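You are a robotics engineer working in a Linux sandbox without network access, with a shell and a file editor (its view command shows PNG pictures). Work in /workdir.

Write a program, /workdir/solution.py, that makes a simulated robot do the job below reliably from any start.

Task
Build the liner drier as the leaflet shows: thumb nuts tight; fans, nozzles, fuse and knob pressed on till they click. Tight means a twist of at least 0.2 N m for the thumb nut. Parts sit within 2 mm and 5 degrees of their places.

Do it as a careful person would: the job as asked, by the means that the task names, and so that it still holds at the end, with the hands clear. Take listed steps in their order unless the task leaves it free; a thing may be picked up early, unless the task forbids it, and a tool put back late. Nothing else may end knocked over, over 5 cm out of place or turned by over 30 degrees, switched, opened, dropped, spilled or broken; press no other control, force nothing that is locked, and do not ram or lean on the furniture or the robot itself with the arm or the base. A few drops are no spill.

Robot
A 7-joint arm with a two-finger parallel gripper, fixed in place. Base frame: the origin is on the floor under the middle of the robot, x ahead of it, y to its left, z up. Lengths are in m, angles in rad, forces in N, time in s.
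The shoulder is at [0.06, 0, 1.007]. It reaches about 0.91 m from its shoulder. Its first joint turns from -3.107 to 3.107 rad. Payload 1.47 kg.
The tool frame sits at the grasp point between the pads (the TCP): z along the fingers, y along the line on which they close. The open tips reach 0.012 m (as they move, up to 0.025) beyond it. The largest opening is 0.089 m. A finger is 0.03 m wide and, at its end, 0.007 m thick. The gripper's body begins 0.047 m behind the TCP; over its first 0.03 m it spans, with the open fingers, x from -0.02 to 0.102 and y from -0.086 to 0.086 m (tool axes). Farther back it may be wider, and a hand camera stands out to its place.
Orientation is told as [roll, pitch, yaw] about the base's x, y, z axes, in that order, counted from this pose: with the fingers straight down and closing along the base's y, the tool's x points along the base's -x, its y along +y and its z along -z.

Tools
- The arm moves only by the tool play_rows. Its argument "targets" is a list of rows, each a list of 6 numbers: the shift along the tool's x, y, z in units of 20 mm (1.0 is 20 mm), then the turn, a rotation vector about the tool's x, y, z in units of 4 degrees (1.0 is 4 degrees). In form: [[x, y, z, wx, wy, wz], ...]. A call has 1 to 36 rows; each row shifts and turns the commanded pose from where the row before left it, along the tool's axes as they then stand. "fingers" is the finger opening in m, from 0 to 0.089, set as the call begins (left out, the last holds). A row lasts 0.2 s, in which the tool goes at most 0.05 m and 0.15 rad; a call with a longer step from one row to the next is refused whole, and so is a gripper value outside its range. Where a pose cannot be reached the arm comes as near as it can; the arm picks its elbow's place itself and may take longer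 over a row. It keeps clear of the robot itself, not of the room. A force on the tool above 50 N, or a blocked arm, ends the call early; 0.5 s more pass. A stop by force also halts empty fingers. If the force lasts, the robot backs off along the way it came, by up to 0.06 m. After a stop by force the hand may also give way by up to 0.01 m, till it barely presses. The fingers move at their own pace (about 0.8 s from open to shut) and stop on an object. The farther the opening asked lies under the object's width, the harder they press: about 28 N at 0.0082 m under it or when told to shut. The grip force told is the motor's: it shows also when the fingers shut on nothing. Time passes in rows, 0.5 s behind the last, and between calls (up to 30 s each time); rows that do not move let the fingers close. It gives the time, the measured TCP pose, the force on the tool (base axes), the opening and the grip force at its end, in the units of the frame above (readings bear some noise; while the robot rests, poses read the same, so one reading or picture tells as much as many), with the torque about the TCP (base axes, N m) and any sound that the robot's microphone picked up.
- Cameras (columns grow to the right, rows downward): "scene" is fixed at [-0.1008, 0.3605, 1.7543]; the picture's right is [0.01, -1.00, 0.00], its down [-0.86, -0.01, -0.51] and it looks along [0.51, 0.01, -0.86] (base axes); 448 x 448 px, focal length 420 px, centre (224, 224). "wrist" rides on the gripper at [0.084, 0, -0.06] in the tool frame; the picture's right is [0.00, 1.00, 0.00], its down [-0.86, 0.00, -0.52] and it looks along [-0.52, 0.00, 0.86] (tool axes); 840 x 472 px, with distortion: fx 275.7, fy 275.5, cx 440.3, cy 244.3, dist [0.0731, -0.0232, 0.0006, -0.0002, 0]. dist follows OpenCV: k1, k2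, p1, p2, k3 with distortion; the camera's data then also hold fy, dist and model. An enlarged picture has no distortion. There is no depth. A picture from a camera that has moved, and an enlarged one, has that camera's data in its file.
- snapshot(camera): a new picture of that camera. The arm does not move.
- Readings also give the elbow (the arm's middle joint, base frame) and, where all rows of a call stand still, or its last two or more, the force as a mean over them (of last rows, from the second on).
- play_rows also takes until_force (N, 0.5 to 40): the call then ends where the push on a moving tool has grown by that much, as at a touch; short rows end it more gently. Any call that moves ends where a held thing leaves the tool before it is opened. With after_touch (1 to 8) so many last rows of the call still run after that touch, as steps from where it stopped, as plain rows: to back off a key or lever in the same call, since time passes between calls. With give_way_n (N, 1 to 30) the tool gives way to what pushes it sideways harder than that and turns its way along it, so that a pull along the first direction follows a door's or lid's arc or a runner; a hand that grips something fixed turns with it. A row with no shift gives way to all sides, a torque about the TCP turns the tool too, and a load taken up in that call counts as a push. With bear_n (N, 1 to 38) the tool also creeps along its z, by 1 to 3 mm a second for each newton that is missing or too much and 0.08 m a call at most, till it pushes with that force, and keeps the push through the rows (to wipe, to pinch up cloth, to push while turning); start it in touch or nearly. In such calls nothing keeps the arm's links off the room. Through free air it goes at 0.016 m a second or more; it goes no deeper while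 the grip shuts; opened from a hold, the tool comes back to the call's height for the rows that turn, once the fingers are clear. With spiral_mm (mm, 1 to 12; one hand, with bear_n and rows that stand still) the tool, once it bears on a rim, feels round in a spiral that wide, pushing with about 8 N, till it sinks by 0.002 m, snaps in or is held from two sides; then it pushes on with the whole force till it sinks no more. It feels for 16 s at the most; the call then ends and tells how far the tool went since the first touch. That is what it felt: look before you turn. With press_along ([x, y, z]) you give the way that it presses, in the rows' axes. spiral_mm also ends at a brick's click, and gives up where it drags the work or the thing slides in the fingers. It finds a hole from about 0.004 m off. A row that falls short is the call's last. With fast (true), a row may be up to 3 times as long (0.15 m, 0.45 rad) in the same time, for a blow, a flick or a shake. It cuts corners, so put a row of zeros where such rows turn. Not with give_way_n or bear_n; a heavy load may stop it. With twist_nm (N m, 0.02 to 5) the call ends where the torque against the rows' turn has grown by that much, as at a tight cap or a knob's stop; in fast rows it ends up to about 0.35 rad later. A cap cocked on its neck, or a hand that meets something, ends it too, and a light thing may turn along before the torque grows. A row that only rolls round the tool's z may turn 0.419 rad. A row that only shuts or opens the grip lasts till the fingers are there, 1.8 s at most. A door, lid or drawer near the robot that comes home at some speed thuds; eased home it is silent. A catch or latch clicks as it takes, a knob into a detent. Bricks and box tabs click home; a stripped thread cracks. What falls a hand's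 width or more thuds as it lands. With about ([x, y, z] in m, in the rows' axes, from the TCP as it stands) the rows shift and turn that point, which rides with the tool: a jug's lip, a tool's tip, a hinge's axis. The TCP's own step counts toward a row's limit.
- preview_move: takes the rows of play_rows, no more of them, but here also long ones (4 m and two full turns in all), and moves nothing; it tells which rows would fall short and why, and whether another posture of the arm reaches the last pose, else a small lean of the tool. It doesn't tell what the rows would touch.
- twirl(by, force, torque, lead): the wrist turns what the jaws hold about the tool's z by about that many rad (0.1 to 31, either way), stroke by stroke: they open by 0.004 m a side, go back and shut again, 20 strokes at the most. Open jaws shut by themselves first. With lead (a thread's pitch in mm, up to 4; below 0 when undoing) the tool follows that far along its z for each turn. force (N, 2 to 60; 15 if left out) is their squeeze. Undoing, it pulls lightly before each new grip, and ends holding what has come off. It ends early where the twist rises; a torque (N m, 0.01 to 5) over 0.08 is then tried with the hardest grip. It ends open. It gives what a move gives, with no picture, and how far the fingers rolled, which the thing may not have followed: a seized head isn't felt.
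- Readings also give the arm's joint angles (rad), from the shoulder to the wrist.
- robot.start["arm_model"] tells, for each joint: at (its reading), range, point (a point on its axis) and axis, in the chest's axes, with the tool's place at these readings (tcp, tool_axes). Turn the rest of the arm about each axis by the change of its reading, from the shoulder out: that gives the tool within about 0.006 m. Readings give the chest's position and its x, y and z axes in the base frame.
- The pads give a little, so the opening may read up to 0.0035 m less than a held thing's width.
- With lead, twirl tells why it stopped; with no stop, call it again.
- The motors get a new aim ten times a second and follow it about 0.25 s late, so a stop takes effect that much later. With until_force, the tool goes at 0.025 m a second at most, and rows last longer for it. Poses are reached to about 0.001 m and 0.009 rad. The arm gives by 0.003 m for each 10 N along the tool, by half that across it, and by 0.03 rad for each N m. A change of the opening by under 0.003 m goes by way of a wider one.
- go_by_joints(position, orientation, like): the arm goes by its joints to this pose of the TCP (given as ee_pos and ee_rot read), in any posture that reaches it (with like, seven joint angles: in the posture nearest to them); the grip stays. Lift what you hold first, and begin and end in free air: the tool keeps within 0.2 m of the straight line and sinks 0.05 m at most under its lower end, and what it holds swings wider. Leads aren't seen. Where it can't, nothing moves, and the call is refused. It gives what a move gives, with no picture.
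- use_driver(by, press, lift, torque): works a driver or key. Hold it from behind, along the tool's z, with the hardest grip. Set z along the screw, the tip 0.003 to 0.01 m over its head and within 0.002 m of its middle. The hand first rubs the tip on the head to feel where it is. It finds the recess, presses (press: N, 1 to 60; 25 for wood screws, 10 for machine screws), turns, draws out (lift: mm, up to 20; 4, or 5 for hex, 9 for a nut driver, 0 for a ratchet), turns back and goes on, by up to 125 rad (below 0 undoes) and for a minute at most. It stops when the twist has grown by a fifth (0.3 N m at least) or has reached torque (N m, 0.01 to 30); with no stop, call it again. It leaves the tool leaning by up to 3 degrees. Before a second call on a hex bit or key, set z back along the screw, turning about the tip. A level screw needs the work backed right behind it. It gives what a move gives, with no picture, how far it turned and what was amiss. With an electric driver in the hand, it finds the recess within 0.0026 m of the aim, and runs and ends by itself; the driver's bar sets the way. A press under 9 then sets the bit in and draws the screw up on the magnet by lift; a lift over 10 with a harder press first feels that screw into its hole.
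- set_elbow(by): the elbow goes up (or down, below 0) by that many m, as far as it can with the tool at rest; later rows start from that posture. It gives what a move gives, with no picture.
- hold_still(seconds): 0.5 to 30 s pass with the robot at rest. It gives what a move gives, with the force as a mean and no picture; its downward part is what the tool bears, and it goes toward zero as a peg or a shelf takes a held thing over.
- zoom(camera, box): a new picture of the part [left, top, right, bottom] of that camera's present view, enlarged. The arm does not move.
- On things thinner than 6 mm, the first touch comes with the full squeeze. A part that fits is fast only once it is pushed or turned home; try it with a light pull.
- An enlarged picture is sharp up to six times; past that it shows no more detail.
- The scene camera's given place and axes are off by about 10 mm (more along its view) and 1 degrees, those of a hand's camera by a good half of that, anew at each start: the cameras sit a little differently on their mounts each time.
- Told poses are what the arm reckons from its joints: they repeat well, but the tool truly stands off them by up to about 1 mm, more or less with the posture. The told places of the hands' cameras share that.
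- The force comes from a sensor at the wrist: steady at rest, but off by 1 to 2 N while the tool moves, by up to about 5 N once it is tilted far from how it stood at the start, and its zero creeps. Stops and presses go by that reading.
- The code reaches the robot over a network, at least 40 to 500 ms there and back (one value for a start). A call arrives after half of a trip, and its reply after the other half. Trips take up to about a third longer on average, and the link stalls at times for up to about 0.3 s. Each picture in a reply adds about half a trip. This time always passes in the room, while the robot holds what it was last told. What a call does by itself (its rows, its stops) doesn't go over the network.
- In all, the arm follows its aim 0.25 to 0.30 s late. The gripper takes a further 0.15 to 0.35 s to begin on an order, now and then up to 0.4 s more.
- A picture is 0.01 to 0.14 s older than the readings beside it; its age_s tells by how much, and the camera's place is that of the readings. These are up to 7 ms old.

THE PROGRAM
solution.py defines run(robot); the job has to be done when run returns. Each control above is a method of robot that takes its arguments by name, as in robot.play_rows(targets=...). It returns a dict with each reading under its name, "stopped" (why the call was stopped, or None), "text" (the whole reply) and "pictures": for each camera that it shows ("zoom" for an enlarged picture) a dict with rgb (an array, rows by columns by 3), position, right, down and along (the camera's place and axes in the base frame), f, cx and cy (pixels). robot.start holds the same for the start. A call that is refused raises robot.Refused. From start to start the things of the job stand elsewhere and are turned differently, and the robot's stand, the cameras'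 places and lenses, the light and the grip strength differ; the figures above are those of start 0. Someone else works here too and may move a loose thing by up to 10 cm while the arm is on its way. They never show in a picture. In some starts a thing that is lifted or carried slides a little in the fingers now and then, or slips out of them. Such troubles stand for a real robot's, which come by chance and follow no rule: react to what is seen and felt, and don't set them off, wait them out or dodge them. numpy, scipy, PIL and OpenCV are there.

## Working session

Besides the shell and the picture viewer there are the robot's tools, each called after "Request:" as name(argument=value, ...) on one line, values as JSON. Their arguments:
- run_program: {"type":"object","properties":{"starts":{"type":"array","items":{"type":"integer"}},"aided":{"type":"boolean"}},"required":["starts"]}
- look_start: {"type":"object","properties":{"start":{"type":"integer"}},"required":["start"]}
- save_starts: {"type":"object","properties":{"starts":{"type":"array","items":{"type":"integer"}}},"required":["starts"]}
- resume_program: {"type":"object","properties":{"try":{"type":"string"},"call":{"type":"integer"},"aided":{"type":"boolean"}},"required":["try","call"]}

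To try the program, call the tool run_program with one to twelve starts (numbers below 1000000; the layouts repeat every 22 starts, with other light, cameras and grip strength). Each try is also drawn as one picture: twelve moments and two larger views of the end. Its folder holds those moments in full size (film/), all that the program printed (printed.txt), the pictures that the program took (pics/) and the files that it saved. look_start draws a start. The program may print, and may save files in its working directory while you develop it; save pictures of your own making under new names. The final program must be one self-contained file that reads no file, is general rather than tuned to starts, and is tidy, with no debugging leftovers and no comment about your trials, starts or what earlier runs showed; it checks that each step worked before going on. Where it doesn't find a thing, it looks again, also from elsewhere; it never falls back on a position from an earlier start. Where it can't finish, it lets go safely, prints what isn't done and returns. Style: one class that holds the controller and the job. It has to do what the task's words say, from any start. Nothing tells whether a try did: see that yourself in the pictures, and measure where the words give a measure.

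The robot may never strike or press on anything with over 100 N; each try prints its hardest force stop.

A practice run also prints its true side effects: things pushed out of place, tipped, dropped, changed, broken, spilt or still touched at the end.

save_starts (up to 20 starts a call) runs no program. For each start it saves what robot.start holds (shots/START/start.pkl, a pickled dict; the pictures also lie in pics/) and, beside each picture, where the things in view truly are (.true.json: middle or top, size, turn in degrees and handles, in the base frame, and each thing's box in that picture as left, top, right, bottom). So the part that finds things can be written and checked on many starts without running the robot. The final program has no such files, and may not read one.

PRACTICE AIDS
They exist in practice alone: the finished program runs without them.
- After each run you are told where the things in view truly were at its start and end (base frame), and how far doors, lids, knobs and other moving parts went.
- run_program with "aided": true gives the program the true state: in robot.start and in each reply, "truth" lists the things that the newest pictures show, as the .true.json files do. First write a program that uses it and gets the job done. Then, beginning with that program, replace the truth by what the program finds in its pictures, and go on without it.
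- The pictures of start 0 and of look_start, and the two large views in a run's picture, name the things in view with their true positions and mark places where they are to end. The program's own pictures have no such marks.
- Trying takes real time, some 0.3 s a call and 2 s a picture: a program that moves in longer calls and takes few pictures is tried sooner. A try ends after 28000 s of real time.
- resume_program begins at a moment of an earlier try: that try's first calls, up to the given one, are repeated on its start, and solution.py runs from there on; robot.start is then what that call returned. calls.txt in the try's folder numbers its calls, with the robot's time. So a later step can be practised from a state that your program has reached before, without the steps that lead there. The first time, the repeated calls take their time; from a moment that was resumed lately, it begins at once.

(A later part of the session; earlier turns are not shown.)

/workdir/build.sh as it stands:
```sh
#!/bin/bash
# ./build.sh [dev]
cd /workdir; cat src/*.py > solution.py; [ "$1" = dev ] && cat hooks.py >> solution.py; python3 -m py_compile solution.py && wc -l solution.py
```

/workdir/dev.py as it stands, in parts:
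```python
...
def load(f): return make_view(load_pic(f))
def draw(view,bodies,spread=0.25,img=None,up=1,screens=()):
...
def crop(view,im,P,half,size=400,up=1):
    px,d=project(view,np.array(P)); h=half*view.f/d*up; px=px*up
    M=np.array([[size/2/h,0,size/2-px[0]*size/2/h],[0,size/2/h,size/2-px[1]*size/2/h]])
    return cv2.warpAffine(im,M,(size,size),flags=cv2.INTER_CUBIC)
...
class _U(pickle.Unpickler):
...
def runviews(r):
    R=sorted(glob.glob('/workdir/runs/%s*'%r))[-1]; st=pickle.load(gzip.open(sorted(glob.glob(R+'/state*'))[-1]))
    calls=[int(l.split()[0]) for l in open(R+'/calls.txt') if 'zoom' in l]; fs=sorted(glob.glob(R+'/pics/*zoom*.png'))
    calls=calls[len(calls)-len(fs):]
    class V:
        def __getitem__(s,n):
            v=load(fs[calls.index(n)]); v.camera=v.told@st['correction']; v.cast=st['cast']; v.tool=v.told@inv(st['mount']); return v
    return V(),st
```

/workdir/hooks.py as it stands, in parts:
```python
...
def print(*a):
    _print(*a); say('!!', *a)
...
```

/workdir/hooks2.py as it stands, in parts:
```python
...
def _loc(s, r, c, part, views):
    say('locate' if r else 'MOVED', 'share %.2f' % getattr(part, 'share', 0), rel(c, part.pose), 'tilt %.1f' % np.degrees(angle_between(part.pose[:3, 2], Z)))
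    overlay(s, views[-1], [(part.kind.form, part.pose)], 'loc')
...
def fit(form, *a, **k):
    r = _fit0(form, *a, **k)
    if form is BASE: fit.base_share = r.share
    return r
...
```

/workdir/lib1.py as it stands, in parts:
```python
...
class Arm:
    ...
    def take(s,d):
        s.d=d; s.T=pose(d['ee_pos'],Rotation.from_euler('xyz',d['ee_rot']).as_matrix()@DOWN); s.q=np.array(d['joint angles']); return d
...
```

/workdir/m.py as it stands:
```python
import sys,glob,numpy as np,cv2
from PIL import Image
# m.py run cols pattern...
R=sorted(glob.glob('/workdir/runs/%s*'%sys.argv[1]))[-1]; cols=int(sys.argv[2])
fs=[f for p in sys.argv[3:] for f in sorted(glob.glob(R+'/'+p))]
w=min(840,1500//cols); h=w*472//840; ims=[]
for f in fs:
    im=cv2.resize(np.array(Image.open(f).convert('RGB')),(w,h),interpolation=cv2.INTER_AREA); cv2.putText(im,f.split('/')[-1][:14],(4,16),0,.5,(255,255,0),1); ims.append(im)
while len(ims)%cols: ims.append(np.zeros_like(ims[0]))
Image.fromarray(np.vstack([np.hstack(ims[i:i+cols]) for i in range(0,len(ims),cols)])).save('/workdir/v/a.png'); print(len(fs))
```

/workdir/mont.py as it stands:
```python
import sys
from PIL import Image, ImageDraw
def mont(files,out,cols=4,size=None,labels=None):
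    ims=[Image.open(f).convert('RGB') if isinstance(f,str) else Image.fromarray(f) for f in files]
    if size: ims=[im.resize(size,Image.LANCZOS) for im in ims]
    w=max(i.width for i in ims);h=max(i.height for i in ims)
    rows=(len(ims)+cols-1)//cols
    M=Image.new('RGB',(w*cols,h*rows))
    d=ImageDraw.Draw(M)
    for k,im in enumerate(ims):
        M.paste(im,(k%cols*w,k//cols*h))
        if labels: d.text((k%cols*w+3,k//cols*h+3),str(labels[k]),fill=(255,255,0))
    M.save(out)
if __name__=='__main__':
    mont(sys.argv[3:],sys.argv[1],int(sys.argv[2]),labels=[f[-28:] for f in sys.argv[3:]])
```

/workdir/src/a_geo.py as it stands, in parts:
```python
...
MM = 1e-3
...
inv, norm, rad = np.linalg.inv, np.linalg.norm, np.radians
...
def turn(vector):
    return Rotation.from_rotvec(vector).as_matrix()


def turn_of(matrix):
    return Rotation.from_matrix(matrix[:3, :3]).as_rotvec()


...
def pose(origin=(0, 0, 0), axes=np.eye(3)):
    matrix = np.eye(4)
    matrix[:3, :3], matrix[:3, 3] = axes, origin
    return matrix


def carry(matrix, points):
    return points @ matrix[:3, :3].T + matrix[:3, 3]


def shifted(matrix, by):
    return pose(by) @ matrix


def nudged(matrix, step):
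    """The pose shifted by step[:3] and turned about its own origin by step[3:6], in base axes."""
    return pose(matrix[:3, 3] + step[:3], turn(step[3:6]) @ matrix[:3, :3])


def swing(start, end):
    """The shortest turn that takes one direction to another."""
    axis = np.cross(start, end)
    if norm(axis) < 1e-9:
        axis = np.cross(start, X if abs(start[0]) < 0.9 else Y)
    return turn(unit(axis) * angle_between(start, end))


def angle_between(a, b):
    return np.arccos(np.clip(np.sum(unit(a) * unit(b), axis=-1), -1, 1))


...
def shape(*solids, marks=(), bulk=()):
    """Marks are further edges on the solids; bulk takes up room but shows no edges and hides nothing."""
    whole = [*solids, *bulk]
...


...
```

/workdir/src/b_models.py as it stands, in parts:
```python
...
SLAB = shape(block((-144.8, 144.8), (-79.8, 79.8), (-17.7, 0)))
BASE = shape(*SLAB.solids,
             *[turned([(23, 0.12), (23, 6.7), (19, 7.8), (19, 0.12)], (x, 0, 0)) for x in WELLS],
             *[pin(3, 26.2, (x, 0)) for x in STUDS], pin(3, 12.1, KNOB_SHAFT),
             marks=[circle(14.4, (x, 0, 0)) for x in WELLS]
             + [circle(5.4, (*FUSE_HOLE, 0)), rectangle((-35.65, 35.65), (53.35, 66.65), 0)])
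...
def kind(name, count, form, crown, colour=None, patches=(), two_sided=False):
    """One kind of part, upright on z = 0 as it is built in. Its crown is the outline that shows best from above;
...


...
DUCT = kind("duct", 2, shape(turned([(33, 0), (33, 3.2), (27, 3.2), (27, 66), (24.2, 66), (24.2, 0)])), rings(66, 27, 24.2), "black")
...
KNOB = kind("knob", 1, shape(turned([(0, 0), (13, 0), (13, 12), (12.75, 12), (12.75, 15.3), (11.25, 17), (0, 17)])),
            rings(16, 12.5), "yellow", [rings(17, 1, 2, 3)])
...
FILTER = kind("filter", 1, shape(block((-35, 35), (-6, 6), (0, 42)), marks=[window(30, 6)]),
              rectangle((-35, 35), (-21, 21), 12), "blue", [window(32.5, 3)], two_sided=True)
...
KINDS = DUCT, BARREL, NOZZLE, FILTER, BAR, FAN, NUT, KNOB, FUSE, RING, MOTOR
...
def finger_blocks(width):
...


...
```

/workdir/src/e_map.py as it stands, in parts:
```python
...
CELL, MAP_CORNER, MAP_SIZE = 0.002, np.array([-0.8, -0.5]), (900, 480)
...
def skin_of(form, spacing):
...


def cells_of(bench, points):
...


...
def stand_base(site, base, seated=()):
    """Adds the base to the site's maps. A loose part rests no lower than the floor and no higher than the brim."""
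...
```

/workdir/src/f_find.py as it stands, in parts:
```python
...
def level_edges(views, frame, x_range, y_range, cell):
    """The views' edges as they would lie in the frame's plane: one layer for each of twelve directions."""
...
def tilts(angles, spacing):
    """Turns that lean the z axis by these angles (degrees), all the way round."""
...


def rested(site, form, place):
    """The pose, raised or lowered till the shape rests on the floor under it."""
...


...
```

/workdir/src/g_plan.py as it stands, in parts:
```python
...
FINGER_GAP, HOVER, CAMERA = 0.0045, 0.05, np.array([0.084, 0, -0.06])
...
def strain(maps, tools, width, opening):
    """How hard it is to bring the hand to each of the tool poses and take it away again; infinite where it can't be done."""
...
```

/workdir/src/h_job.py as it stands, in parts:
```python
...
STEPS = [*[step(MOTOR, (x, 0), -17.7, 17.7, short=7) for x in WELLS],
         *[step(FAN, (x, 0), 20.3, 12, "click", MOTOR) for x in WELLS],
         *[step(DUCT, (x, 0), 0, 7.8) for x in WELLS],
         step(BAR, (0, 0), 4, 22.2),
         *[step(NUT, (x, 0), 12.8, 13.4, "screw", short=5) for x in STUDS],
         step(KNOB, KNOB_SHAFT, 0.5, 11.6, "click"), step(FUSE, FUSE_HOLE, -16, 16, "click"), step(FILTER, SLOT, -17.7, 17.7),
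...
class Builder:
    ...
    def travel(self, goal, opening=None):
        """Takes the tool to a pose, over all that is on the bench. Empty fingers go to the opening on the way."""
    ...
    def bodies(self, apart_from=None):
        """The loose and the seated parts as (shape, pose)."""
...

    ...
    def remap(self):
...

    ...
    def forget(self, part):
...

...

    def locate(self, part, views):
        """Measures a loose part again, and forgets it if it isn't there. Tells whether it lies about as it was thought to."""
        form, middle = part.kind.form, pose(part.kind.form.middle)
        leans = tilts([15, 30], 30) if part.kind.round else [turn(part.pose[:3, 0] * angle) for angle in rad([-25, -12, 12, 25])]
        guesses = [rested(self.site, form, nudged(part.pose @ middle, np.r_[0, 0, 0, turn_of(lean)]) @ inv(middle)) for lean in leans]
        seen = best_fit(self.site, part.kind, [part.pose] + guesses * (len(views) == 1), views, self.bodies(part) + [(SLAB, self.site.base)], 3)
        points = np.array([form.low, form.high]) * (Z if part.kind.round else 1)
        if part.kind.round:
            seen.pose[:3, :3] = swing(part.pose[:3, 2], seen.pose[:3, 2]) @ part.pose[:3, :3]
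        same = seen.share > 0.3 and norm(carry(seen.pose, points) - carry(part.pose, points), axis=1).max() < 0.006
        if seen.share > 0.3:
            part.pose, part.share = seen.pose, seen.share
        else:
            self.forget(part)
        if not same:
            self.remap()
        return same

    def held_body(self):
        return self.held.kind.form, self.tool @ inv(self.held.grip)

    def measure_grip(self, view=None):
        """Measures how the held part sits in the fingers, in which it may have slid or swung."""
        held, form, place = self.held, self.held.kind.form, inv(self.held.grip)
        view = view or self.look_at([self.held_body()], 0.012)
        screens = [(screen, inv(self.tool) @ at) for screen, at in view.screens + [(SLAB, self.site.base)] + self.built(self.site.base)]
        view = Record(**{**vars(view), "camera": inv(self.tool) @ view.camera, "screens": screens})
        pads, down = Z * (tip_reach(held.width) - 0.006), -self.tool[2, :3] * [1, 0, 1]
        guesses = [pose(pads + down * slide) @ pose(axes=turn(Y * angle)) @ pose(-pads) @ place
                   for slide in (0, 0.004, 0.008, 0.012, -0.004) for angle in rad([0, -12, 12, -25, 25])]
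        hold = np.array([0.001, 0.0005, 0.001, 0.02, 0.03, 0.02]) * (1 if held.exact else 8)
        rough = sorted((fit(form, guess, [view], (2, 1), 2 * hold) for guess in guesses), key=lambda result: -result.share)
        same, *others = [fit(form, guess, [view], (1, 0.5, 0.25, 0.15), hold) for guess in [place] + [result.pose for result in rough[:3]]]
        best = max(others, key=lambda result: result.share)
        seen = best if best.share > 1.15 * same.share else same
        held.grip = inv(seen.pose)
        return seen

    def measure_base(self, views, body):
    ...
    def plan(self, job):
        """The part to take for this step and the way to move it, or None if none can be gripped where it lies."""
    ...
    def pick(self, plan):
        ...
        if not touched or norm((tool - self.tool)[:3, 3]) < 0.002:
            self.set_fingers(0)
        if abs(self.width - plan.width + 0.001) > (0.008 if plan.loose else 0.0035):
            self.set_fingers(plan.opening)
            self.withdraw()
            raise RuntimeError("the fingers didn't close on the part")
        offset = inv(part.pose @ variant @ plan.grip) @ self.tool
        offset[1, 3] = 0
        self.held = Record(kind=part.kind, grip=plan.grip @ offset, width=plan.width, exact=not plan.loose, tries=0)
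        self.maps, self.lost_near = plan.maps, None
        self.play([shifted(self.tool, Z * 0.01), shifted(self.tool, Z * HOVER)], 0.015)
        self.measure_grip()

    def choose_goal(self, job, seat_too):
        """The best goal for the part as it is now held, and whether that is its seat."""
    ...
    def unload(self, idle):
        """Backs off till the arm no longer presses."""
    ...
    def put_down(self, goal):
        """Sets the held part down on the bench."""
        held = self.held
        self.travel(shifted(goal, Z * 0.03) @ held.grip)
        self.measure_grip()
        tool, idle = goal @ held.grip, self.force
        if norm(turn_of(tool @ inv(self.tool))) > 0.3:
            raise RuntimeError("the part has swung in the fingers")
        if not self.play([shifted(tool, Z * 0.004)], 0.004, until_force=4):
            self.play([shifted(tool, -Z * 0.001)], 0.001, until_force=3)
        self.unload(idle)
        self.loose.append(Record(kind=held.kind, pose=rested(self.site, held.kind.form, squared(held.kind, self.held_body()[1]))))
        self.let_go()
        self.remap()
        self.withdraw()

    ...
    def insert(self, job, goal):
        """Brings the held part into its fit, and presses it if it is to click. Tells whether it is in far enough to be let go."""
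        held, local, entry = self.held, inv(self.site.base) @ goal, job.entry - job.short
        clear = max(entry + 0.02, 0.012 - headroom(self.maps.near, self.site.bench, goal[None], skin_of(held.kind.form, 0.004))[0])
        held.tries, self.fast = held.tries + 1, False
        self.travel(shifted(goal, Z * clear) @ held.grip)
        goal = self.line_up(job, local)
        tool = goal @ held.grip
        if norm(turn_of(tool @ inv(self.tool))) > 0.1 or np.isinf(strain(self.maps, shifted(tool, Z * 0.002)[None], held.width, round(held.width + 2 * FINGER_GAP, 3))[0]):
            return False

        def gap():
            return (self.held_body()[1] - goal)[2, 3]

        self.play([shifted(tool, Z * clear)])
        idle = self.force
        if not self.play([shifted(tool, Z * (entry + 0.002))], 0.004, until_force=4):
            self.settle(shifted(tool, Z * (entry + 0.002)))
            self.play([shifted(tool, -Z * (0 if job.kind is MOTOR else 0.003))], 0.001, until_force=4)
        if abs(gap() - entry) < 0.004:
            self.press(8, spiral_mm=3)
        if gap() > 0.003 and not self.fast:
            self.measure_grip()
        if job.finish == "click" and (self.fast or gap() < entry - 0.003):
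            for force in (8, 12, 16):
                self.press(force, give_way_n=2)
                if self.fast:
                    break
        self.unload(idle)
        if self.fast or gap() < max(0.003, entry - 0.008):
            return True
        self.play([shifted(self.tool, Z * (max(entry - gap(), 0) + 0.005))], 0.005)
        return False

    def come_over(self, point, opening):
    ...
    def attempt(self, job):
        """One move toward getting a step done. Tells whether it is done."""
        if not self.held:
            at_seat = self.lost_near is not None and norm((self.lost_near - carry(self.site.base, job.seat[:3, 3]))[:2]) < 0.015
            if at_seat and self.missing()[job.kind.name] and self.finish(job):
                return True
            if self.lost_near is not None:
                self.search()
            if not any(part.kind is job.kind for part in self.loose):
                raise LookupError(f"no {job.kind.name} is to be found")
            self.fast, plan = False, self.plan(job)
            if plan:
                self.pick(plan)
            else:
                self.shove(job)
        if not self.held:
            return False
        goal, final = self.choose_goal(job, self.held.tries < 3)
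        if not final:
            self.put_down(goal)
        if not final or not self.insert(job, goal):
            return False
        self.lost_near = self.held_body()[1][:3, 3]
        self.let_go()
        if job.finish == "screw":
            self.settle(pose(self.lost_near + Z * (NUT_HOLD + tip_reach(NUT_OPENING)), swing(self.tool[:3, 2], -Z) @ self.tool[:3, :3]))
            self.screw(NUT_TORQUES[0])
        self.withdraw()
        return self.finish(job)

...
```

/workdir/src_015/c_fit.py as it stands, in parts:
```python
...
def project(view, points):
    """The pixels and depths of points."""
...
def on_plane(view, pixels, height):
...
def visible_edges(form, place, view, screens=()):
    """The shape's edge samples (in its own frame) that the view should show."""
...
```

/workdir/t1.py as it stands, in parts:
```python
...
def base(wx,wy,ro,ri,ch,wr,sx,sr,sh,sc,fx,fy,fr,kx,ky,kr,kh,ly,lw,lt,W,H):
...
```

```bash
cd /workdir && python3 - <<'E'
p='src/h_job.py'; s=open(p).read()
def rep(a,b):
    global s
    assert s.count(a)==1,(s.count(a),a)
    s=s.replace(a,b)
a=s.index("    def locate("); b=s.index("    def held_body")
s=s[:a]+'''    def locate(self, part, views):
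        """Measures a loose part again, and forgets it if it isn't there. Tells whether it lies about as it was thought to."""
        form, middle, screens = part.kind.form, pose(part.kind.form.middle), self.bodies(part) + [(SLAB, self.site.base)]
        leans = tilts([15, 30], 30) if part.kind.round else [turn(part.pose[:3, 0] * angle) for angle in rad([-25, -12, 12, 25])]
        guesses = [rested(self.site, form, nudged(part.pose @ middle, np.r_[0, 0, 0, turn_of(lean)]) @ inv(middle)) for lean in leans]
        seen = best_fit(self.site, part.kind, [part.pose] + guesses * (len(views) == 1), views, screens, 3)
        if part.kind.round:
            seen.pose[:3, :3] = swing(part.pose[:3, 2], seen.pose[:3, 2]) @ part.pose[:3, :3]
        points = np.array([form.low, form.high]) * (Z if part.kind.round else 1)
        same = seen.share > 0.3 and norm(carry(seen.pose, points) - carry(part.pose, points), axis=1).max() < 0.006
        if not same and len(views) == 1 and fit(form, part.pose, views, (1, 0.5, 0.3), (0.001,) * 3 + (0.03,) * 3, screens).share > max(seen.share, 0.45):
            return True
        if seen.share > 0.3:
            part.pose = seen.pose
        else:
            self.forget(part)
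        if not same:
            self.remap()
        return same

'''+s[b:]
rep('''        held.grip = inv(seen.pose)
        return seen
''','''        held.grip, held.known = inv(seen.pose), held.exact or seen.share > 0.36
        return seen
''')
rep("exact=not plan.loose, tries=0)","exact=not plan.loose, known=False, tries=0)")
rep("self.choose_goal(job, self.held.tries < 3)","self.choose_goal(job, self.held.known and self.held.tries < 3)")
rep("self.travel(shifted(goal, Z * 0.03) @ held.grip)","self.travel(shifted(goal, Z * (0.03 if held.known else 0.06)) @ held.grip)")
rep("""        if norm(turn_of(tool @ inv(self.tool))) > 0.1 or np.isinf(strain(self.maps, shifted(tool, Z * 0.002)[None], held.width, round(held.width + 2 * FINGER_GAP, 3))[0]):
            return False
""","""        cost = strain(self.maps, shifted(tool, Z * 0.002)[None], held.width, round(held.width + 2 * FINGER_GAP, 3))[0]
        if not held.known or np.isinf(cost) or norm(turn_of(tool @ inv(self.tool))) > 0.1:
            return False
""")
rep("""                if self.fast:
                    break
        self.unload(idle)
        if self.fast or gap() < max(0.003, entry - 0.008):
            return True
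""","""                if self.fast:
                    break
            else:
                self.measure_grip()
        self.unload(idle)
        if self.fast or gap() < (entry - 0.003 if job.finish == "click" else max(0.003, entry - 0.008)):
            return True
""")
open(p,'w').write(s)
E
sed -i "s/'share %.2f' % getattr(part, 'share', 0), rel(c, part.pose)/'share %.2f' % best_fit.share, rel(c, part.pose)/" hooks2.py
cat >> hooks2.py <<'E'
_bf0 = best_fit
def best_fit(*a, **k):
    r = _bf0(*a, **k); best_fit.share = r.share
    return r
E
cat > opts.py <<'E'
RESUME=None;STOP=99
FAKE={1:('drop',0.93,(0.03,0.03,0)),2:('drop',1.0,(0.012,0,0)),4:('drop',1.0,(0.012,0,0)),6:('drop',1.0,(0.0,0.008,0)),9:('drop',1.0,(0.008,0,0)),12:('drop',1.0,(0.0,0.006,0)),14:('nopress',),15:('drop',0.6)}
E
./build.sh dev
```

```text
1798 solution.py
```

Request:
run_program(starts=[24])

```text
start 24: the program ran to its end; ended at 1638 s after 564 calls; force stops 0; side effects: none; picture: runs/019_start24/film.png
truly, at the start (base frame, m): liner drier base middle [0.396, 0.272, 0.775], turned -116.0 degrees; fan motor middle [0.338, 0.465, 0.773], turned 154.0 degrees; air duct middle [0.251, 0.422, 0.781], turned 60.0 degrees; heater barrel middle [0.116, 0.339, 0.758], turned 20.0 degrees; fan motor middle [0.653, 0.256, 0.768], turned -122.0 degrees; air duct middle [0.537, 0.137, 0.781], turned 75.0 degrees; heater barrel middle [0.707, 0.102, 0.766], turned 81.0 degrees; clamp bar middle [0.59, 0.034, 0.752], turned 25.0 degrees; air filter middle [0.118, 0.436, 0.754], turned -45.0 degrees; fan middle [0.02, 0.423, 0.748], turned 56.0 degrees; nozzle middle [0.17, 0.63, 0.782], turned 22.0 degrees; thumb nut middle [0.057, 0.503, 0.754], turned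 -34.0 degrees; fan middle [0.593, -0.086, 0.756], turned 176.0 degrees; nozzle middle [0.708, -0.166, 0.774], turned -169.0 degrees; thumb nut middle [0.789, -0.053, 0.746], turned -114.0 degrees; timer knob middle [0.454, 0.069, 0.753], turned -31.0 degrees
truly, at the end (base frame, m): liner drier base middle [0.363, 0.302, 0.775], turned -98.0 degrees; air duct middle [0.349, 0.203, 0.818], turned -70.0 degrees; heater barrel middle [0.116, 0.339, 0.758], turned 20.0 degrees; air duct middle [0.377, 0.4, 0.818], turned 107.0 degrees; clamp bar middle [0.363, 0.301, 0.793], turned 82.0 degrees; air filter middle [0.098, 0.447, 0.754], turned -43.0 degrees; nozzle middle [0.145, 0.642, 0.782], turned 21.0 degrees; thumb nut middle [0.367, 0.328, 0.804], turned -136.0 degrees; nozzle middle [0.708, -0.166, 0.774], turned -169.0 degrees; thumb nut middle [0.359, 0.276, 0.804], turned -115.0 degrees; timer knob middle [0.335, 0.264, 0.799], turned 100.0 degrees; fuse carrier middle [0.237, 0.323, 0.749], turned -172.0 degrees; green parts board middle [0.176, 0.508, 0.749], turned -42.0 degrees
motor: the part has slipped out of the fingers
fan: the part has slipped out of the fingers
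duct: the part has slipped out of the fingers
duct: the base wasn't where it was thought to be
duct: the arm didn't get where it was sent
duct: the arm didn't get where it was sent
duct: the base wasn't where it was thought to be
duct: the arm didn't get where it was sent
clamp bar: the part has slipped out of the fingers
knob: the part has slipped out of the fingers
Stopped: no knob is to be found.
Not in place: knob, fuse, filter, heater barrel, heater barrel, nozzle, nozzle.
```

```bash
cd /workdir && ./S 019 | fold -w 4000
```

```text
## 019_start24
 scan 20; [1 mot @52] plan1.99 r0.64 l3; FAKE DROP at [394.66 215.81 835.32] base frame [50.85 22.8 50.31]; !! motor: the part has slipped out of the fingers; review 72 gone [] new [('motor', 0.52, [394.0, 216.0, 785.0], 0)] missing []; sp; [2 fan @98] FAKE DROP at [453.23 361.86 839.49] base frame [-106.14 12.1 54.51]; !! fan: the part has slipped out of the fingers; inspect NOT fan share 0.17 [1.1 -0.21 -3.56] [1.9 2.2 -0.2] tilt 2.9; inspect NOT fan share 0.27 [0.5 -0.37 -5.67] [-4.4 -0.5 3.9] tilt 4.3; review 125 gone [] new [('fan', 0.75, [539.0, 421.0, 740.0], 0)] missing []; sp*; b8[-2,-2,8]; [3 fan @152] touch*; b8[-1,-1,8]; [4 duc @179] FAKE DROP at [451.77 361.7 832.43] base frame [-105.37 10.85 47.44]; !! duct: the part has slipped out of the fingers; review 197 gone [] new [] missing ['duct']; review 199 gone [] new [] missing ['duct']; scan 218; review 218 gone [] new [('duct', 0.39, [738.0, 258.0, 789.0], 101)] missing []; SLID share 0.55 [-6.3 0.1 -3. ] [-0.5 -9. -0. ]; REFIND BASE 231; !! duct: the base wasn't where it was thought to be; !! duct: the arm didn't get where it was sent; !! duct: the arm didn't get where it was sent; SLID share 0.63 [-0.4 -0.3 -2.8] [0.3 -0.7 0.1]; put down 252; REFIND BASE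 265; !! duct: the base wasn't where it was thought to be; !! duct: the arm didn't get where it was sent; [5 duc @287] plan0.69L r0.75 l19; review 289 gone ['duct'] new [] missing ['duct']; review 293 gone [] new [] missing ['duct']; review 295 gone [] new [] missing ['duct']; scan 313; review 313 gone ['nozzle', 'filter', 'thumb nut', 'fuse', 'spare ring'] new [('nozzle', 0.6, [145.0, 642.0, 748.0], 0), ('filter', 0.53, [112.0, 463.0; plan2.57L r0.62 l26; put down 331; plan2.72 r0.57 l39; MOVED share 0.51 [0.74 -1.82 -8.53] [4.3 6.6 0. ] tilt 95.8; plan2.99 r0.56 l50; put down 350; [6 cla @373] FAKE DROP at [364.26 310.57 863.66] base frame [-8.49 0.3 78.44]; !! clamp bar: the part has slipped out of the fingers; inspect NOT clam share 0.66 [0.98 2.21 14. ] [-2.1 -5.7 5.9] tilt 6.2; LOW base share 0.49; inspect NOT clam share 0.80 [0.29 3.24 18.35] [4.3 -9.4 6.7] tilt 10.5; [7 thu @418] tw; tw; tw!; [8 thu @447] plan0.87 r0.74 l10; put down 463; tw; tw; tw!; [9 kno @492] plan1.93 r0.40 l28; FAKE DROP at [308.72 275.03 817.18] base frame [34.33 -49.91 32.04]; !! knob: the part has slipped out of the fingers; inspect NOT knob share 0.13 [0.38 -0.11 -3.82] [3.1 0. -0. ] tilt 3.3; inspect NOT knob share 0.00 [0.13 2.23 -11.09] [-15.5 -0.8 0.1] tilt 15.4; review 519 gone [] new [] missing ['knob']; review 521 gone [] new [] missing ['knob']; scan 539; review 539 gone [] new [] missing ['knob']; scan 563; review 563 gone [] new [] missing ['knob']; !! Stopped: no knob is to be found.; !! Not in place: knob, fuse, filter, heater barrel, heater barrel, nozzle, nozzle.; end cpu 177;
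```

View /workdir/runs/019_start24/film.png

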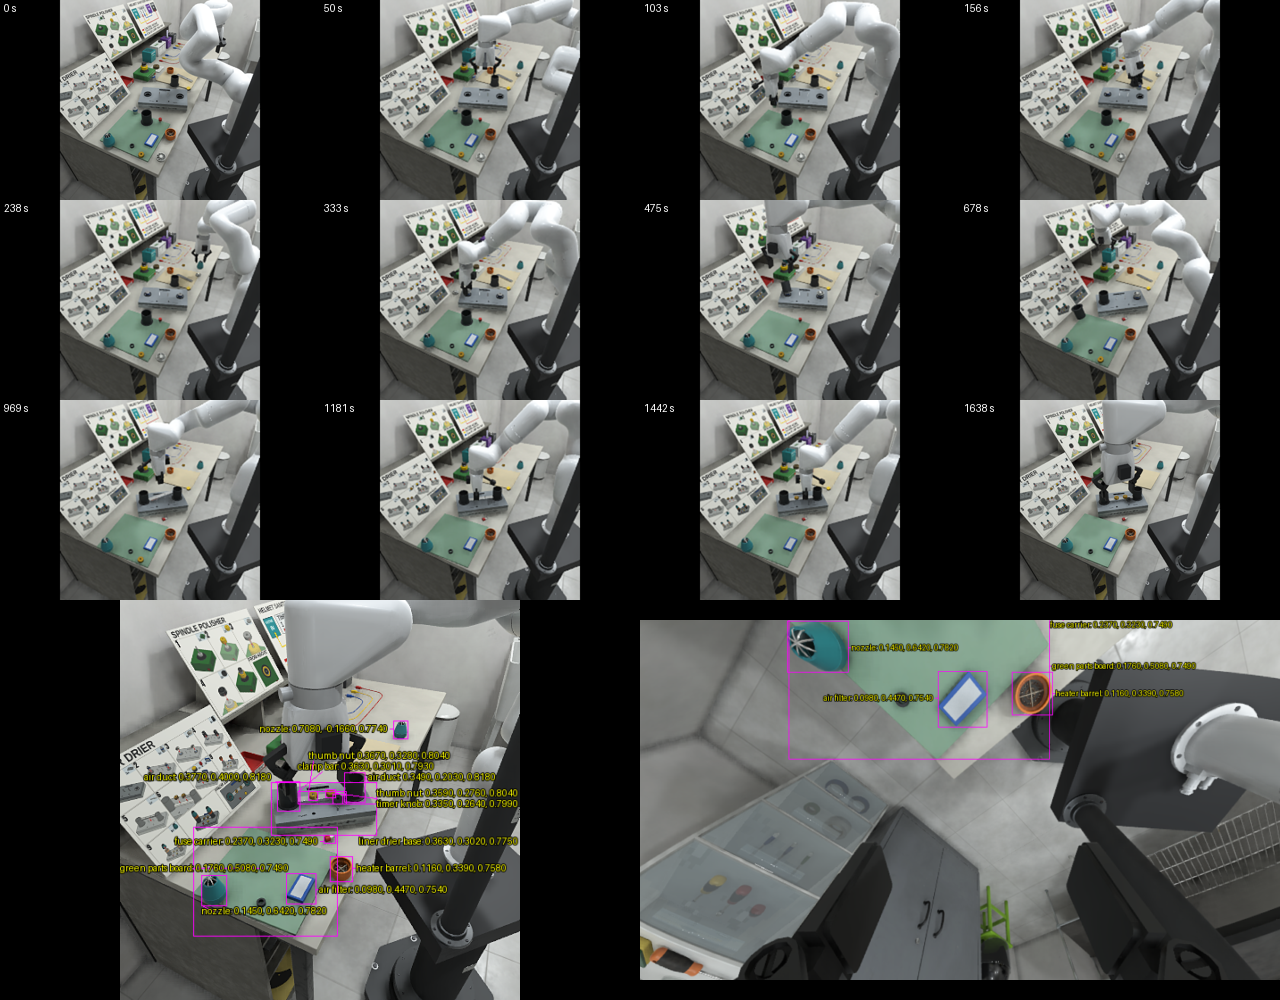

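```bash
cd /workdir && ./R 019 218 268 70
```

```text
#219 play_ fingers=0.063 n25 p[536.2 134.7 915.9] F[0.7 0.4 0.2] w62.8 t513.4
   locate share 0.76 [0.03 -0.57 -0.03] [-0. 0. -0.] tilt 0.0
#222 play_ n3 p[537.4 137.3 854.3] F[0.9 0. 0.2] w62.8 t517.0
   locate share 0.85 [-0.01 0.12 -0.02] [0. -0. -0.] tilt 0.0
#224 play_ until_force=5 n10 p[537.1 137.5 808.6] F[1. 0.2 0.5] w62.8 t520.9
#225 play_ until_force=5 n5 p[537.2 137.6 804.2] F[0.8 0.2 0.4] w62.8 t523.1
#226 play_ fingers=0 n1 p[537.3 137.6 804.5] F[0.9 0.3 0.4] w53.6 t525.5
#227 play_ n4 p[537.7 137.4 855. ] F[0.8 0.2 -0.5] w53.6 t527.3
   grip share 0.63 [-0.1 0.4 0.5] [0.1 -0. -0. ]
#229 play_ n12 p[442.4 358.2 894. ] F[3.5 -6.9 6.6] w53.6 t532.0
   SLID share 0.55 [-6.3 0.1 -3. ] [-0.5 -9. -0. ]
   REFIND BASE 231
#232 play_ n12 p[323. 215.7 1079.2] F[1.1 0.4 -0.3] w53.6 t537.6
#234 play_ n9 p[430.4 299.5 1077.2] F[0.6 0.3 -0.3] w53.6 t541.4
#236 play_ n11 p[322.2 339.9 1063.7] F[1.1 0.5 -0.1] w53.6 t545.5
   !! duct: the base wasn't where it was thought to be
#238 play_ n11 p[411.5 384.5 902.5] F[-2.7 -2.1 22.6] w53.2 t550.7
#239 play_ until_force=20 n12 p[409.8 382.9 1004.6] F[1. 0.4 -0.6] w53.2 t556.5
#241 set_e by=0.3 n0 p[409.8 383. 1004.3] F[1. 0.3 -0.4] w53.2 t558.6
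   !! duct: the arm didn't get where it was sent
#242 play_ n8 p[412.1 384.3 902. ] F[-3.4 -4.1 23.3] w53.2 t561.4
#243 play_ until_force=20 n12 p[410. 383.1 1006.3] F[1.1 0.5 -0.5] w53.2 t567.2
#245 set_e by=0.3 n0 p[410. 383.2 1006.1] F[1. 0.2 -0.4] w53.2 t569.3
   !! duct: the arm didn't get where it was sent
#246 play_ n21 p[625.3 -69.1 830.2] F[1.1 0.1 -0.5] w53.2 t574.7
#247 set_e by=0.15 n0 p[625.3 -68.7 830.7] F[1.2 0.7 -0.3] w53.2 t576.7
   SLID share 0.63 [-0.4 -0.3 -2.8] [0.3 -0.7 0.1]
#249 play_ until_force=4 n7 p[624.8 -70.3 803.9] F[1.1 0.8 -0.2] w53.2 t580.3
#250 play_ until_force=3 n6 p[625.2 -69.4 799. ] F[1.1 0.5 0.5] w53.2 mF |row 6: touch t582.7
#251 play_ fingers=0.063 n1 p[624.7 -70. 799. ] F[0.8 0.6 0.2] w63.2 t584.5
#252 play_ n4 p[615.5 -68.1 847.8] F[0.8 0.7 0.2] w63.2 t586.5
   put down 252
   plan 0.00 final grip [0. 0. 56.] [0. 0. 0.] r0.57 lean 0
#253 play_ fingers=0.063 n8 p[626.8 -70.5 914.3] F[1. 0.4 0.1] w63.2 t589.8
   locate share 0.75 [-0.32 0.28 -0.03] [0. 0. -0.] tilt 0.0
#256 play_ n3 p[627. -69.8 853.6] F[1. 0.2 -0.3] w63.2 t593.5
   locate share 0.83 [-0.02 -0.09 -0.02] [-0. -0. 0.] tilt 0.0
#258 play_ until_force=5 n10 p[627.8 -69.7 809.7] F[0.9 0.4 0. ] w63.2 t597.7
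#259 play_ until_force=5 n6 p[626.1 -69.4 804.6] F[0.6 0.2 0.1] w63.2 t600.0
#260 play_ fingers=0 n1 p[626. -69.5 804.7] F[0.7 -0.1 0.1] w53.2 t602.2
#261 play_ n4 p[626.5 -68.9 854.5] F[0.6 0.5 -0.6] w53.2 t604.2
   grip share 0.63 [-0. 0.6 0.3] [0. 0. 0.]
#263 play_ n19 p[414.5 380.2 894.5] F[9. -4.5 6.4] w53.2 t610.3
   grip share 0.56 [-0.3 -0.2 -0. ] [-0.3 0.2 -0. ]
   REFIND BASE 265
#266 play_ n12 p[311.7 230. 1080.6] F[1.1 0.6 -0.5] w53.2 t616.1
#268 play_ n9 p[414.4 317.9 1077.9] F[0.9 0.8 -0.6] w53.2 t619.7
```

```bash
cd /workdir && ./R 019 188 200 20; ./R 019 508 522 20; ls runs/019_start24/o019* runs/019_start24/o05[0-2]*; python3 m.py 019 2 'o0197*' 'o0199*' 'o0519*' 'o0521*'
```

```text
#188 play_ n4 p[250.3 421.9 855.1] F[0.7 0.3 -0.5] w53.6 t408.9
   grip share 0.59 [-0.1 0.3 0.6] [0. -0. 0.]
#190 play_ n11 p[440.7 362.6 889.7] F[0.7 0. -0.5] w53.6 t413.5
#191 play_ n1 p[452. 362.1 890.1] F[0.4 0.4 -0.5] w53.6 t414.8
   FAKE DROP at [451.77 361.7 832.43] base frame [-105.37 10.85 47.44]
#192 play_ fingers=0.0736 n1 p[451.7 362.2 890. ] F[0.4 0.4 0.2] w73.6 t416.6
#193 play_ fingers=0 n1 p[455.7 363.5 898.9] F[1.1 -0.2 13.1] w0.0 t418.9
   !! duct: the part has slipped out of the fingers
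#194 play_ fingers=0.089 n9 p[388.6 303.5 982. ] F[0.9 0.3 -0.3] w88.8 t423.5
#196 play_ fingers=0.089 n8 p[476.8 382.7 985.6] F[0.6 0. 0.1] w88.8 t427.0
   review 197 gone [] new [] missing ['duct']
#198 play_ fingers=0.089 n11 p[493.5 288.3 973.1] F[0.9 -0.3 -0.5] w88.8 t435.5
   review 199 gone [] new [] missing ['duct']
#200 play_ fingers=0.089 n19 p[738.9 -113.9 1058.4] F[0.6 0.5 0.6] w88.8 t451.0
#509 play_ fingers=0.089 n15 p[240.6 283.3 944.6] F[0.6 0.4 0.6] w88.8 t1519.0
#510 set_e by=0.15 n0 p[240.6 283.4 944.9] F[0.9 0.3 1. ] w88.8 t1520.9
#513 play_ fingers=0.089 n11 p[300.5 274.8 956.2] F[0.6 0.5 0.9] w88.8 t1525.7
   base [0.46 0.08 -0.16] [-0. 0.1 -0. ]
   inspect NOT knob share 0.00 [0.13 2.23 -11.09] [-15.5 -0.8 0.1] tilt 15.4
#516 play_ fingers=0.089 n11 p[248.3 286.4 980.1] F[0.8 0.8 0.8] w88.8 t1531.7
#518 play_ fingers=0.089 n11 p[333.8 265.5 986. ] F[0.4 0.3 0.6] w88.8 t1535.9
   review 519 gone [] new [] missing ['knob']
#520 play_ fingers=0.089 n15 p[284.2 212.6 978.1] F[1. 0.6 0.8] w88.8 t1541.5
   review 521 gone [] new [] missing ['knob']
#522 play_ fingers=0.089 n20 p[84.9 616.1 1075. ] F[0.6 0.3 0.9] w88.8 t1548.7
runs/019_start24/o0197_rev.jpg
runs/019_start24/o0199_rev.jpg
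runs/019_start24/o0502_grip.jpg
runs/019_start24/o0508_insp.jpg
runs/019_start24/o0515_insp.jpg
runs/019_start24/o0519_rev.jpg
runs/019_start24/o0521_rev.jpg
4
```

View /workdir/v/a.png

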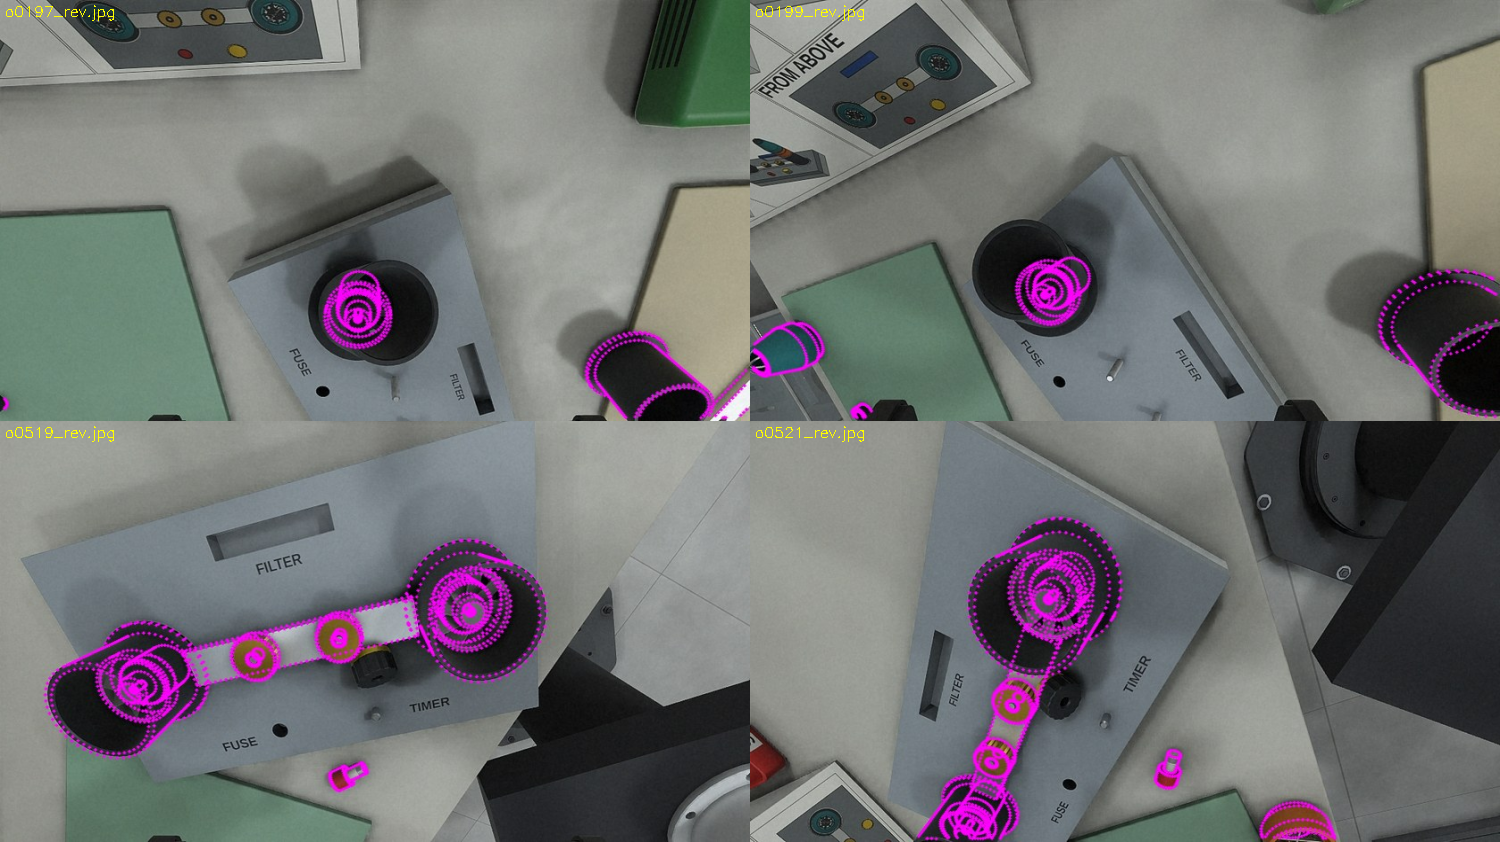

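```bash
cd /workdir
cat >> src/f_find.py <<'E'
def find_astray(site, kind, views, known):
    """The best fit of a part that has fallen on the base, where it may lean or perch anyhow on the known bodies."""
    form, screens, corner = kind.form, known + [(SLAB, site.base)], np.array([-0.36, -0.28])

    def on_base(view, points):
        """Where the view shows points against the base's top, in cells."""
        return (carry(inv(site.base), on_plane(view, project(view, points)[0], site.base[2, 3]))[:, :2] - corner) / CELL

    layers = [level_edges([view], site.base, (corner[0], -corner[0]), (corner[1], -corner[1]), CELL) for view in views]
    for view, layer, (other, place) in [(*pair, body) for pair in zip(views, layers) for body in known + [(BASE, site.base)]]:
        x, y = np.rint(on_base(view, carry(place, visible_edges(other, place, view, screens)[:, :3]))).astype(int).T
        layer[:, np.clip(y, 0, layer.shape[1] - 1), np.clip(x, 0, layer.shape[2] - 1)] = 0
    steps = np.array(list(product(*[np.arange(-0.04, 0.04, 0.004)] * 2, np.arange(-0.016, 0.016, 0.004)))) @ site.base[:3, :3].T
    tiles = carry(site.base, np.array(list(product((-0.12, -0.04, 0.04, 0.12), (-0.04, 0.04), np.arange(0.012, 0.12, 0.032)))))
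    tiles = [tile for tile in tiles if tile[2] - 0.016 < site.brim[cells_of(site.bench, tile + steps)].max()]
    guesses = []
    for lean, spin in product(tilts(np.arange(0, 91 if kind.two_sided else 181, 20), 22), rad(np.arange(0, 180, 180 if kind.round else 20))):
        axes = lean @ turn(Z * spin)
        for tile in tiles:
            middle, score = tile - Z * ((skin_of(form, 0.008) - form.middle) @ axes[2]).min(), 0
            place = pose(middle - axes @ form.middle, axes)
            for view, layer in zip(views, layers):
                edges = visible_edges(form, place, view)
                edges = edges[::len(edges) // 60 + 1]
                at, ahead = (on_base(view, carry(place, edges[:, :3] + edges[:, 3:6] * along)) for along in (0, MM))
                ways = np.rint(np.arctan2(*(ahead - at).T[::-1]) / np.pi * 12 + 6).astype(int) % 12
                cells = np.ravel_multi_index((ways, *np.rint(at).astype(int).T[::-1]), layer.shape, mode="clip")
                shifts = np.rint(on_base(view, middle + steps) - on_base(view, middle[None])).astype(int) @ [1, layer.shape[2]]
                score = score + layer.take(cells[:, None] + shifts, mode="clip").sum(axis=0) / max(len(edges), 30)
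            guesses.append((score.max(), shifted(place, steps[score.argmax()])))
    return best_fit(site, kind, [place for _, place in sorted(guesses, key=lambda guess: -guess[0])[:40]], views, screens)


E
cat > t32.py <<'E'
from dev import *
def setup(run,i,calls):
    R=sorted(glob.glob('/workdir/runs/%s*'%run))[-1]; V,_=runviews(run); st=pickle.load(gzip.open(R+'/state%02d.pkl'%i))
    site=Record(bench=st['site'][0],bare_floor=st['site'][1],bare_fixed=st['site'][2]); base=st['site'][3]
    built=[(j.kind.form,base@j.seat) for j in STEPS[:i]]; stand_base(site,base,built)
    views=[V[n] for n in calls]
    for v in views: v.screens=[(shape(*finger_blocks(0.089)),v.tool)]
    KN={k.name:k for k in KINDS}
    loose=[(KN[k].form,p) for k,p in st['loose']]
    return site,views,built,loose
if __name__=='__main__':
  ims=[]
  for run,i,calls,kind in (('019',4,(195,197,199),DUCT),('019',9,(517,519,521),KNOB),('018',11,(536,538,540),FILTER)):
    site,views,built,loose=setup(run,i,calls)
    t=time.process_time(); r=find_astray(site,kind,views,built)
    print(kind.name,'share %.2f'%r.share,carry(inv(site.base),carry(r.pose,kind.form.middle))*1000,'tilt',np.degrees(angle_between(r.pose[:3,2],Z)),'cpu',time.process_time()-t)
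    ims+=[crop(v,draw(v,[(kind.form,r.pose)],0.5,screens=built),carry(r.pose,kind.form.middle),0.07,330) for v in views]
    pickle.dump(r.pose,open('v/astray_%s.pkl'%kind.name,'wb'))
  tile(ims,3,330,330)
E
OMP_NUM_THREADS=1 python3 t32.py
```

```text
duct share 0.81 [-109.3595   13.2698   48.3628] tilt 29.112545309902597 cpu 6.472454292
knob share 0.02 [ 42.1376 -24.2191   8.519 ] tilt 0.0011684322035517421 cpu 8.129781615999999
filter share 0.00 [-160.0397  -80.0081   17.    ] tilt 0.0 cpu 15.727400306
```

View /workdir/v/a.png

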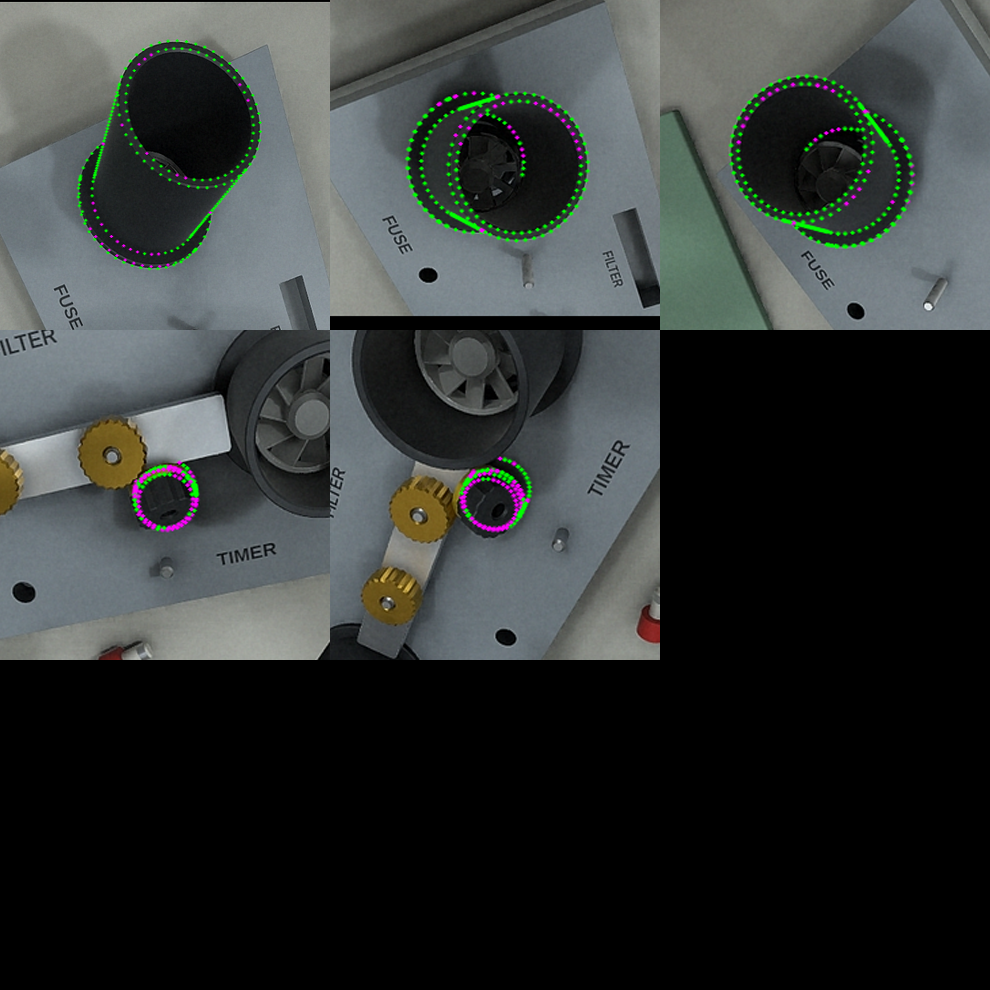

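```bash
cd /workdir && for r in 018_start30 019_start24 017_start8; do grep -c zoom runs/$r/calls.txt; ls runs/$r/pics/*zoom*.png | wc -l; ls runs/$r/pics | sed -n '1,4p;$p' | tr '\n' ' '; echo; done; grep -n zoom runs/019_start24/calls.txt | sed -n '1,2p;$p' | cut -c1-150
```

```text
407
407
000_scene.json 000_scene.png 000_wrist.json 000_wrist.png 999_zoom.png 
208
208
000_scene.json 000_scene.png 000_wrist.json 000_wrist.png 619_zoom.png 
61
61
000_scene.json 000_scene.png 000_wrist.json 000_wrist.png 191_zoom.png 
4:4 10.3 s zoom
6:6 13.8 s zoom
561:561 1626.0 s zoom
```

```bash
cd /workdir && python3 - <<'E'
s=open('dev.py').read()
s=s.replace("fs=sorted(glob.glob(R+'/pics/*zoom*.png'))","fs=sorted(glob.glob(R+'/pics/*zoom*.png'),key=lambda f:int(os.path.basename(f).split('_')[0]))")
open('dev.py','w').write(s)
E
grep -E '^(51[5-9]|52[0-2]) ' runs/019_start24/calls.txt | cut -c1-60; grep -E '^(53[4-9]|54[0-1]) ' runs/018_start30/calls.txt | cut -c1-60; ./R 018 533 541
```

```text
515 1532.2 s zoom
516 1535.9 s play_rows
517 1536.4 s zoom
518 1541.5 s play_rows
519 1542.1 s zoom
520 1548.7 s play_rows
521 1549.2 s zoom
522 1552.3 s play_rows
534 1134.3 s play_rows
535 1138.2 s play_rows
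536 1138.4 s zoom
537 1141.5 s play_rows
538 1141.7 s zoom
539 1146.2 s play_rows
540 1146.4 s zoom
541 1152.5 s play_rows
#533 play_ fingers=0.062 n1 p[475.5 263.8 896.8] F[0.1 0.9 0.6] w62.0 t1132.6
#534 play_ fingers=0 n1 p[475.5 263.8 896.8] F[0.6 1. 0.8] w0.0 t1134.3
   !! filter: the part has slipped out of the fingers
#535 play_ fingers=0.089 n11 p[458.6 210.7 979.4] F[0.8 1.2 0.2] w88.8 t1138.2
#537 play_ fingers=0.089 n11 p[450. 297.9 986.7] F[0.4 0.6 0.5] w88.8 t1141.5
   review 538 gone [] new [] missing ['filter']
#539 play_ fingers=0.089 n11 p[390.5 182.9 980. ] F[0.2 0.3 0.3] w88.8 t1146.2
   review 540 gone [] new [] missing ['filter']
#541 play_ fingers=0.089 n16 p[211.9 471.2 1075.7] F[0.1 0.7 0.6] w88.8 t1152.5
```

```bash
cd /workdir && sed -i "s/(517,519,521),KNOB/(515,517,519),KNOB/" t32.py && OMP_NUM_THREADS=1 python3 t32.py
```

```text
duct share 0.81 [-109.3595   13.2698   48.3628] tilt 29.112545309902597 cpu 5.848613029
knob share 0.01 [ 41.9186 -24.3635   8.5139] tilt 0.0017538985798536291 cpu 8.690829159
filter share 0.69 [ 39.2733 -22.2663  20.3472] tilt 44.390308943430895 cpu 27.136253721000003
```

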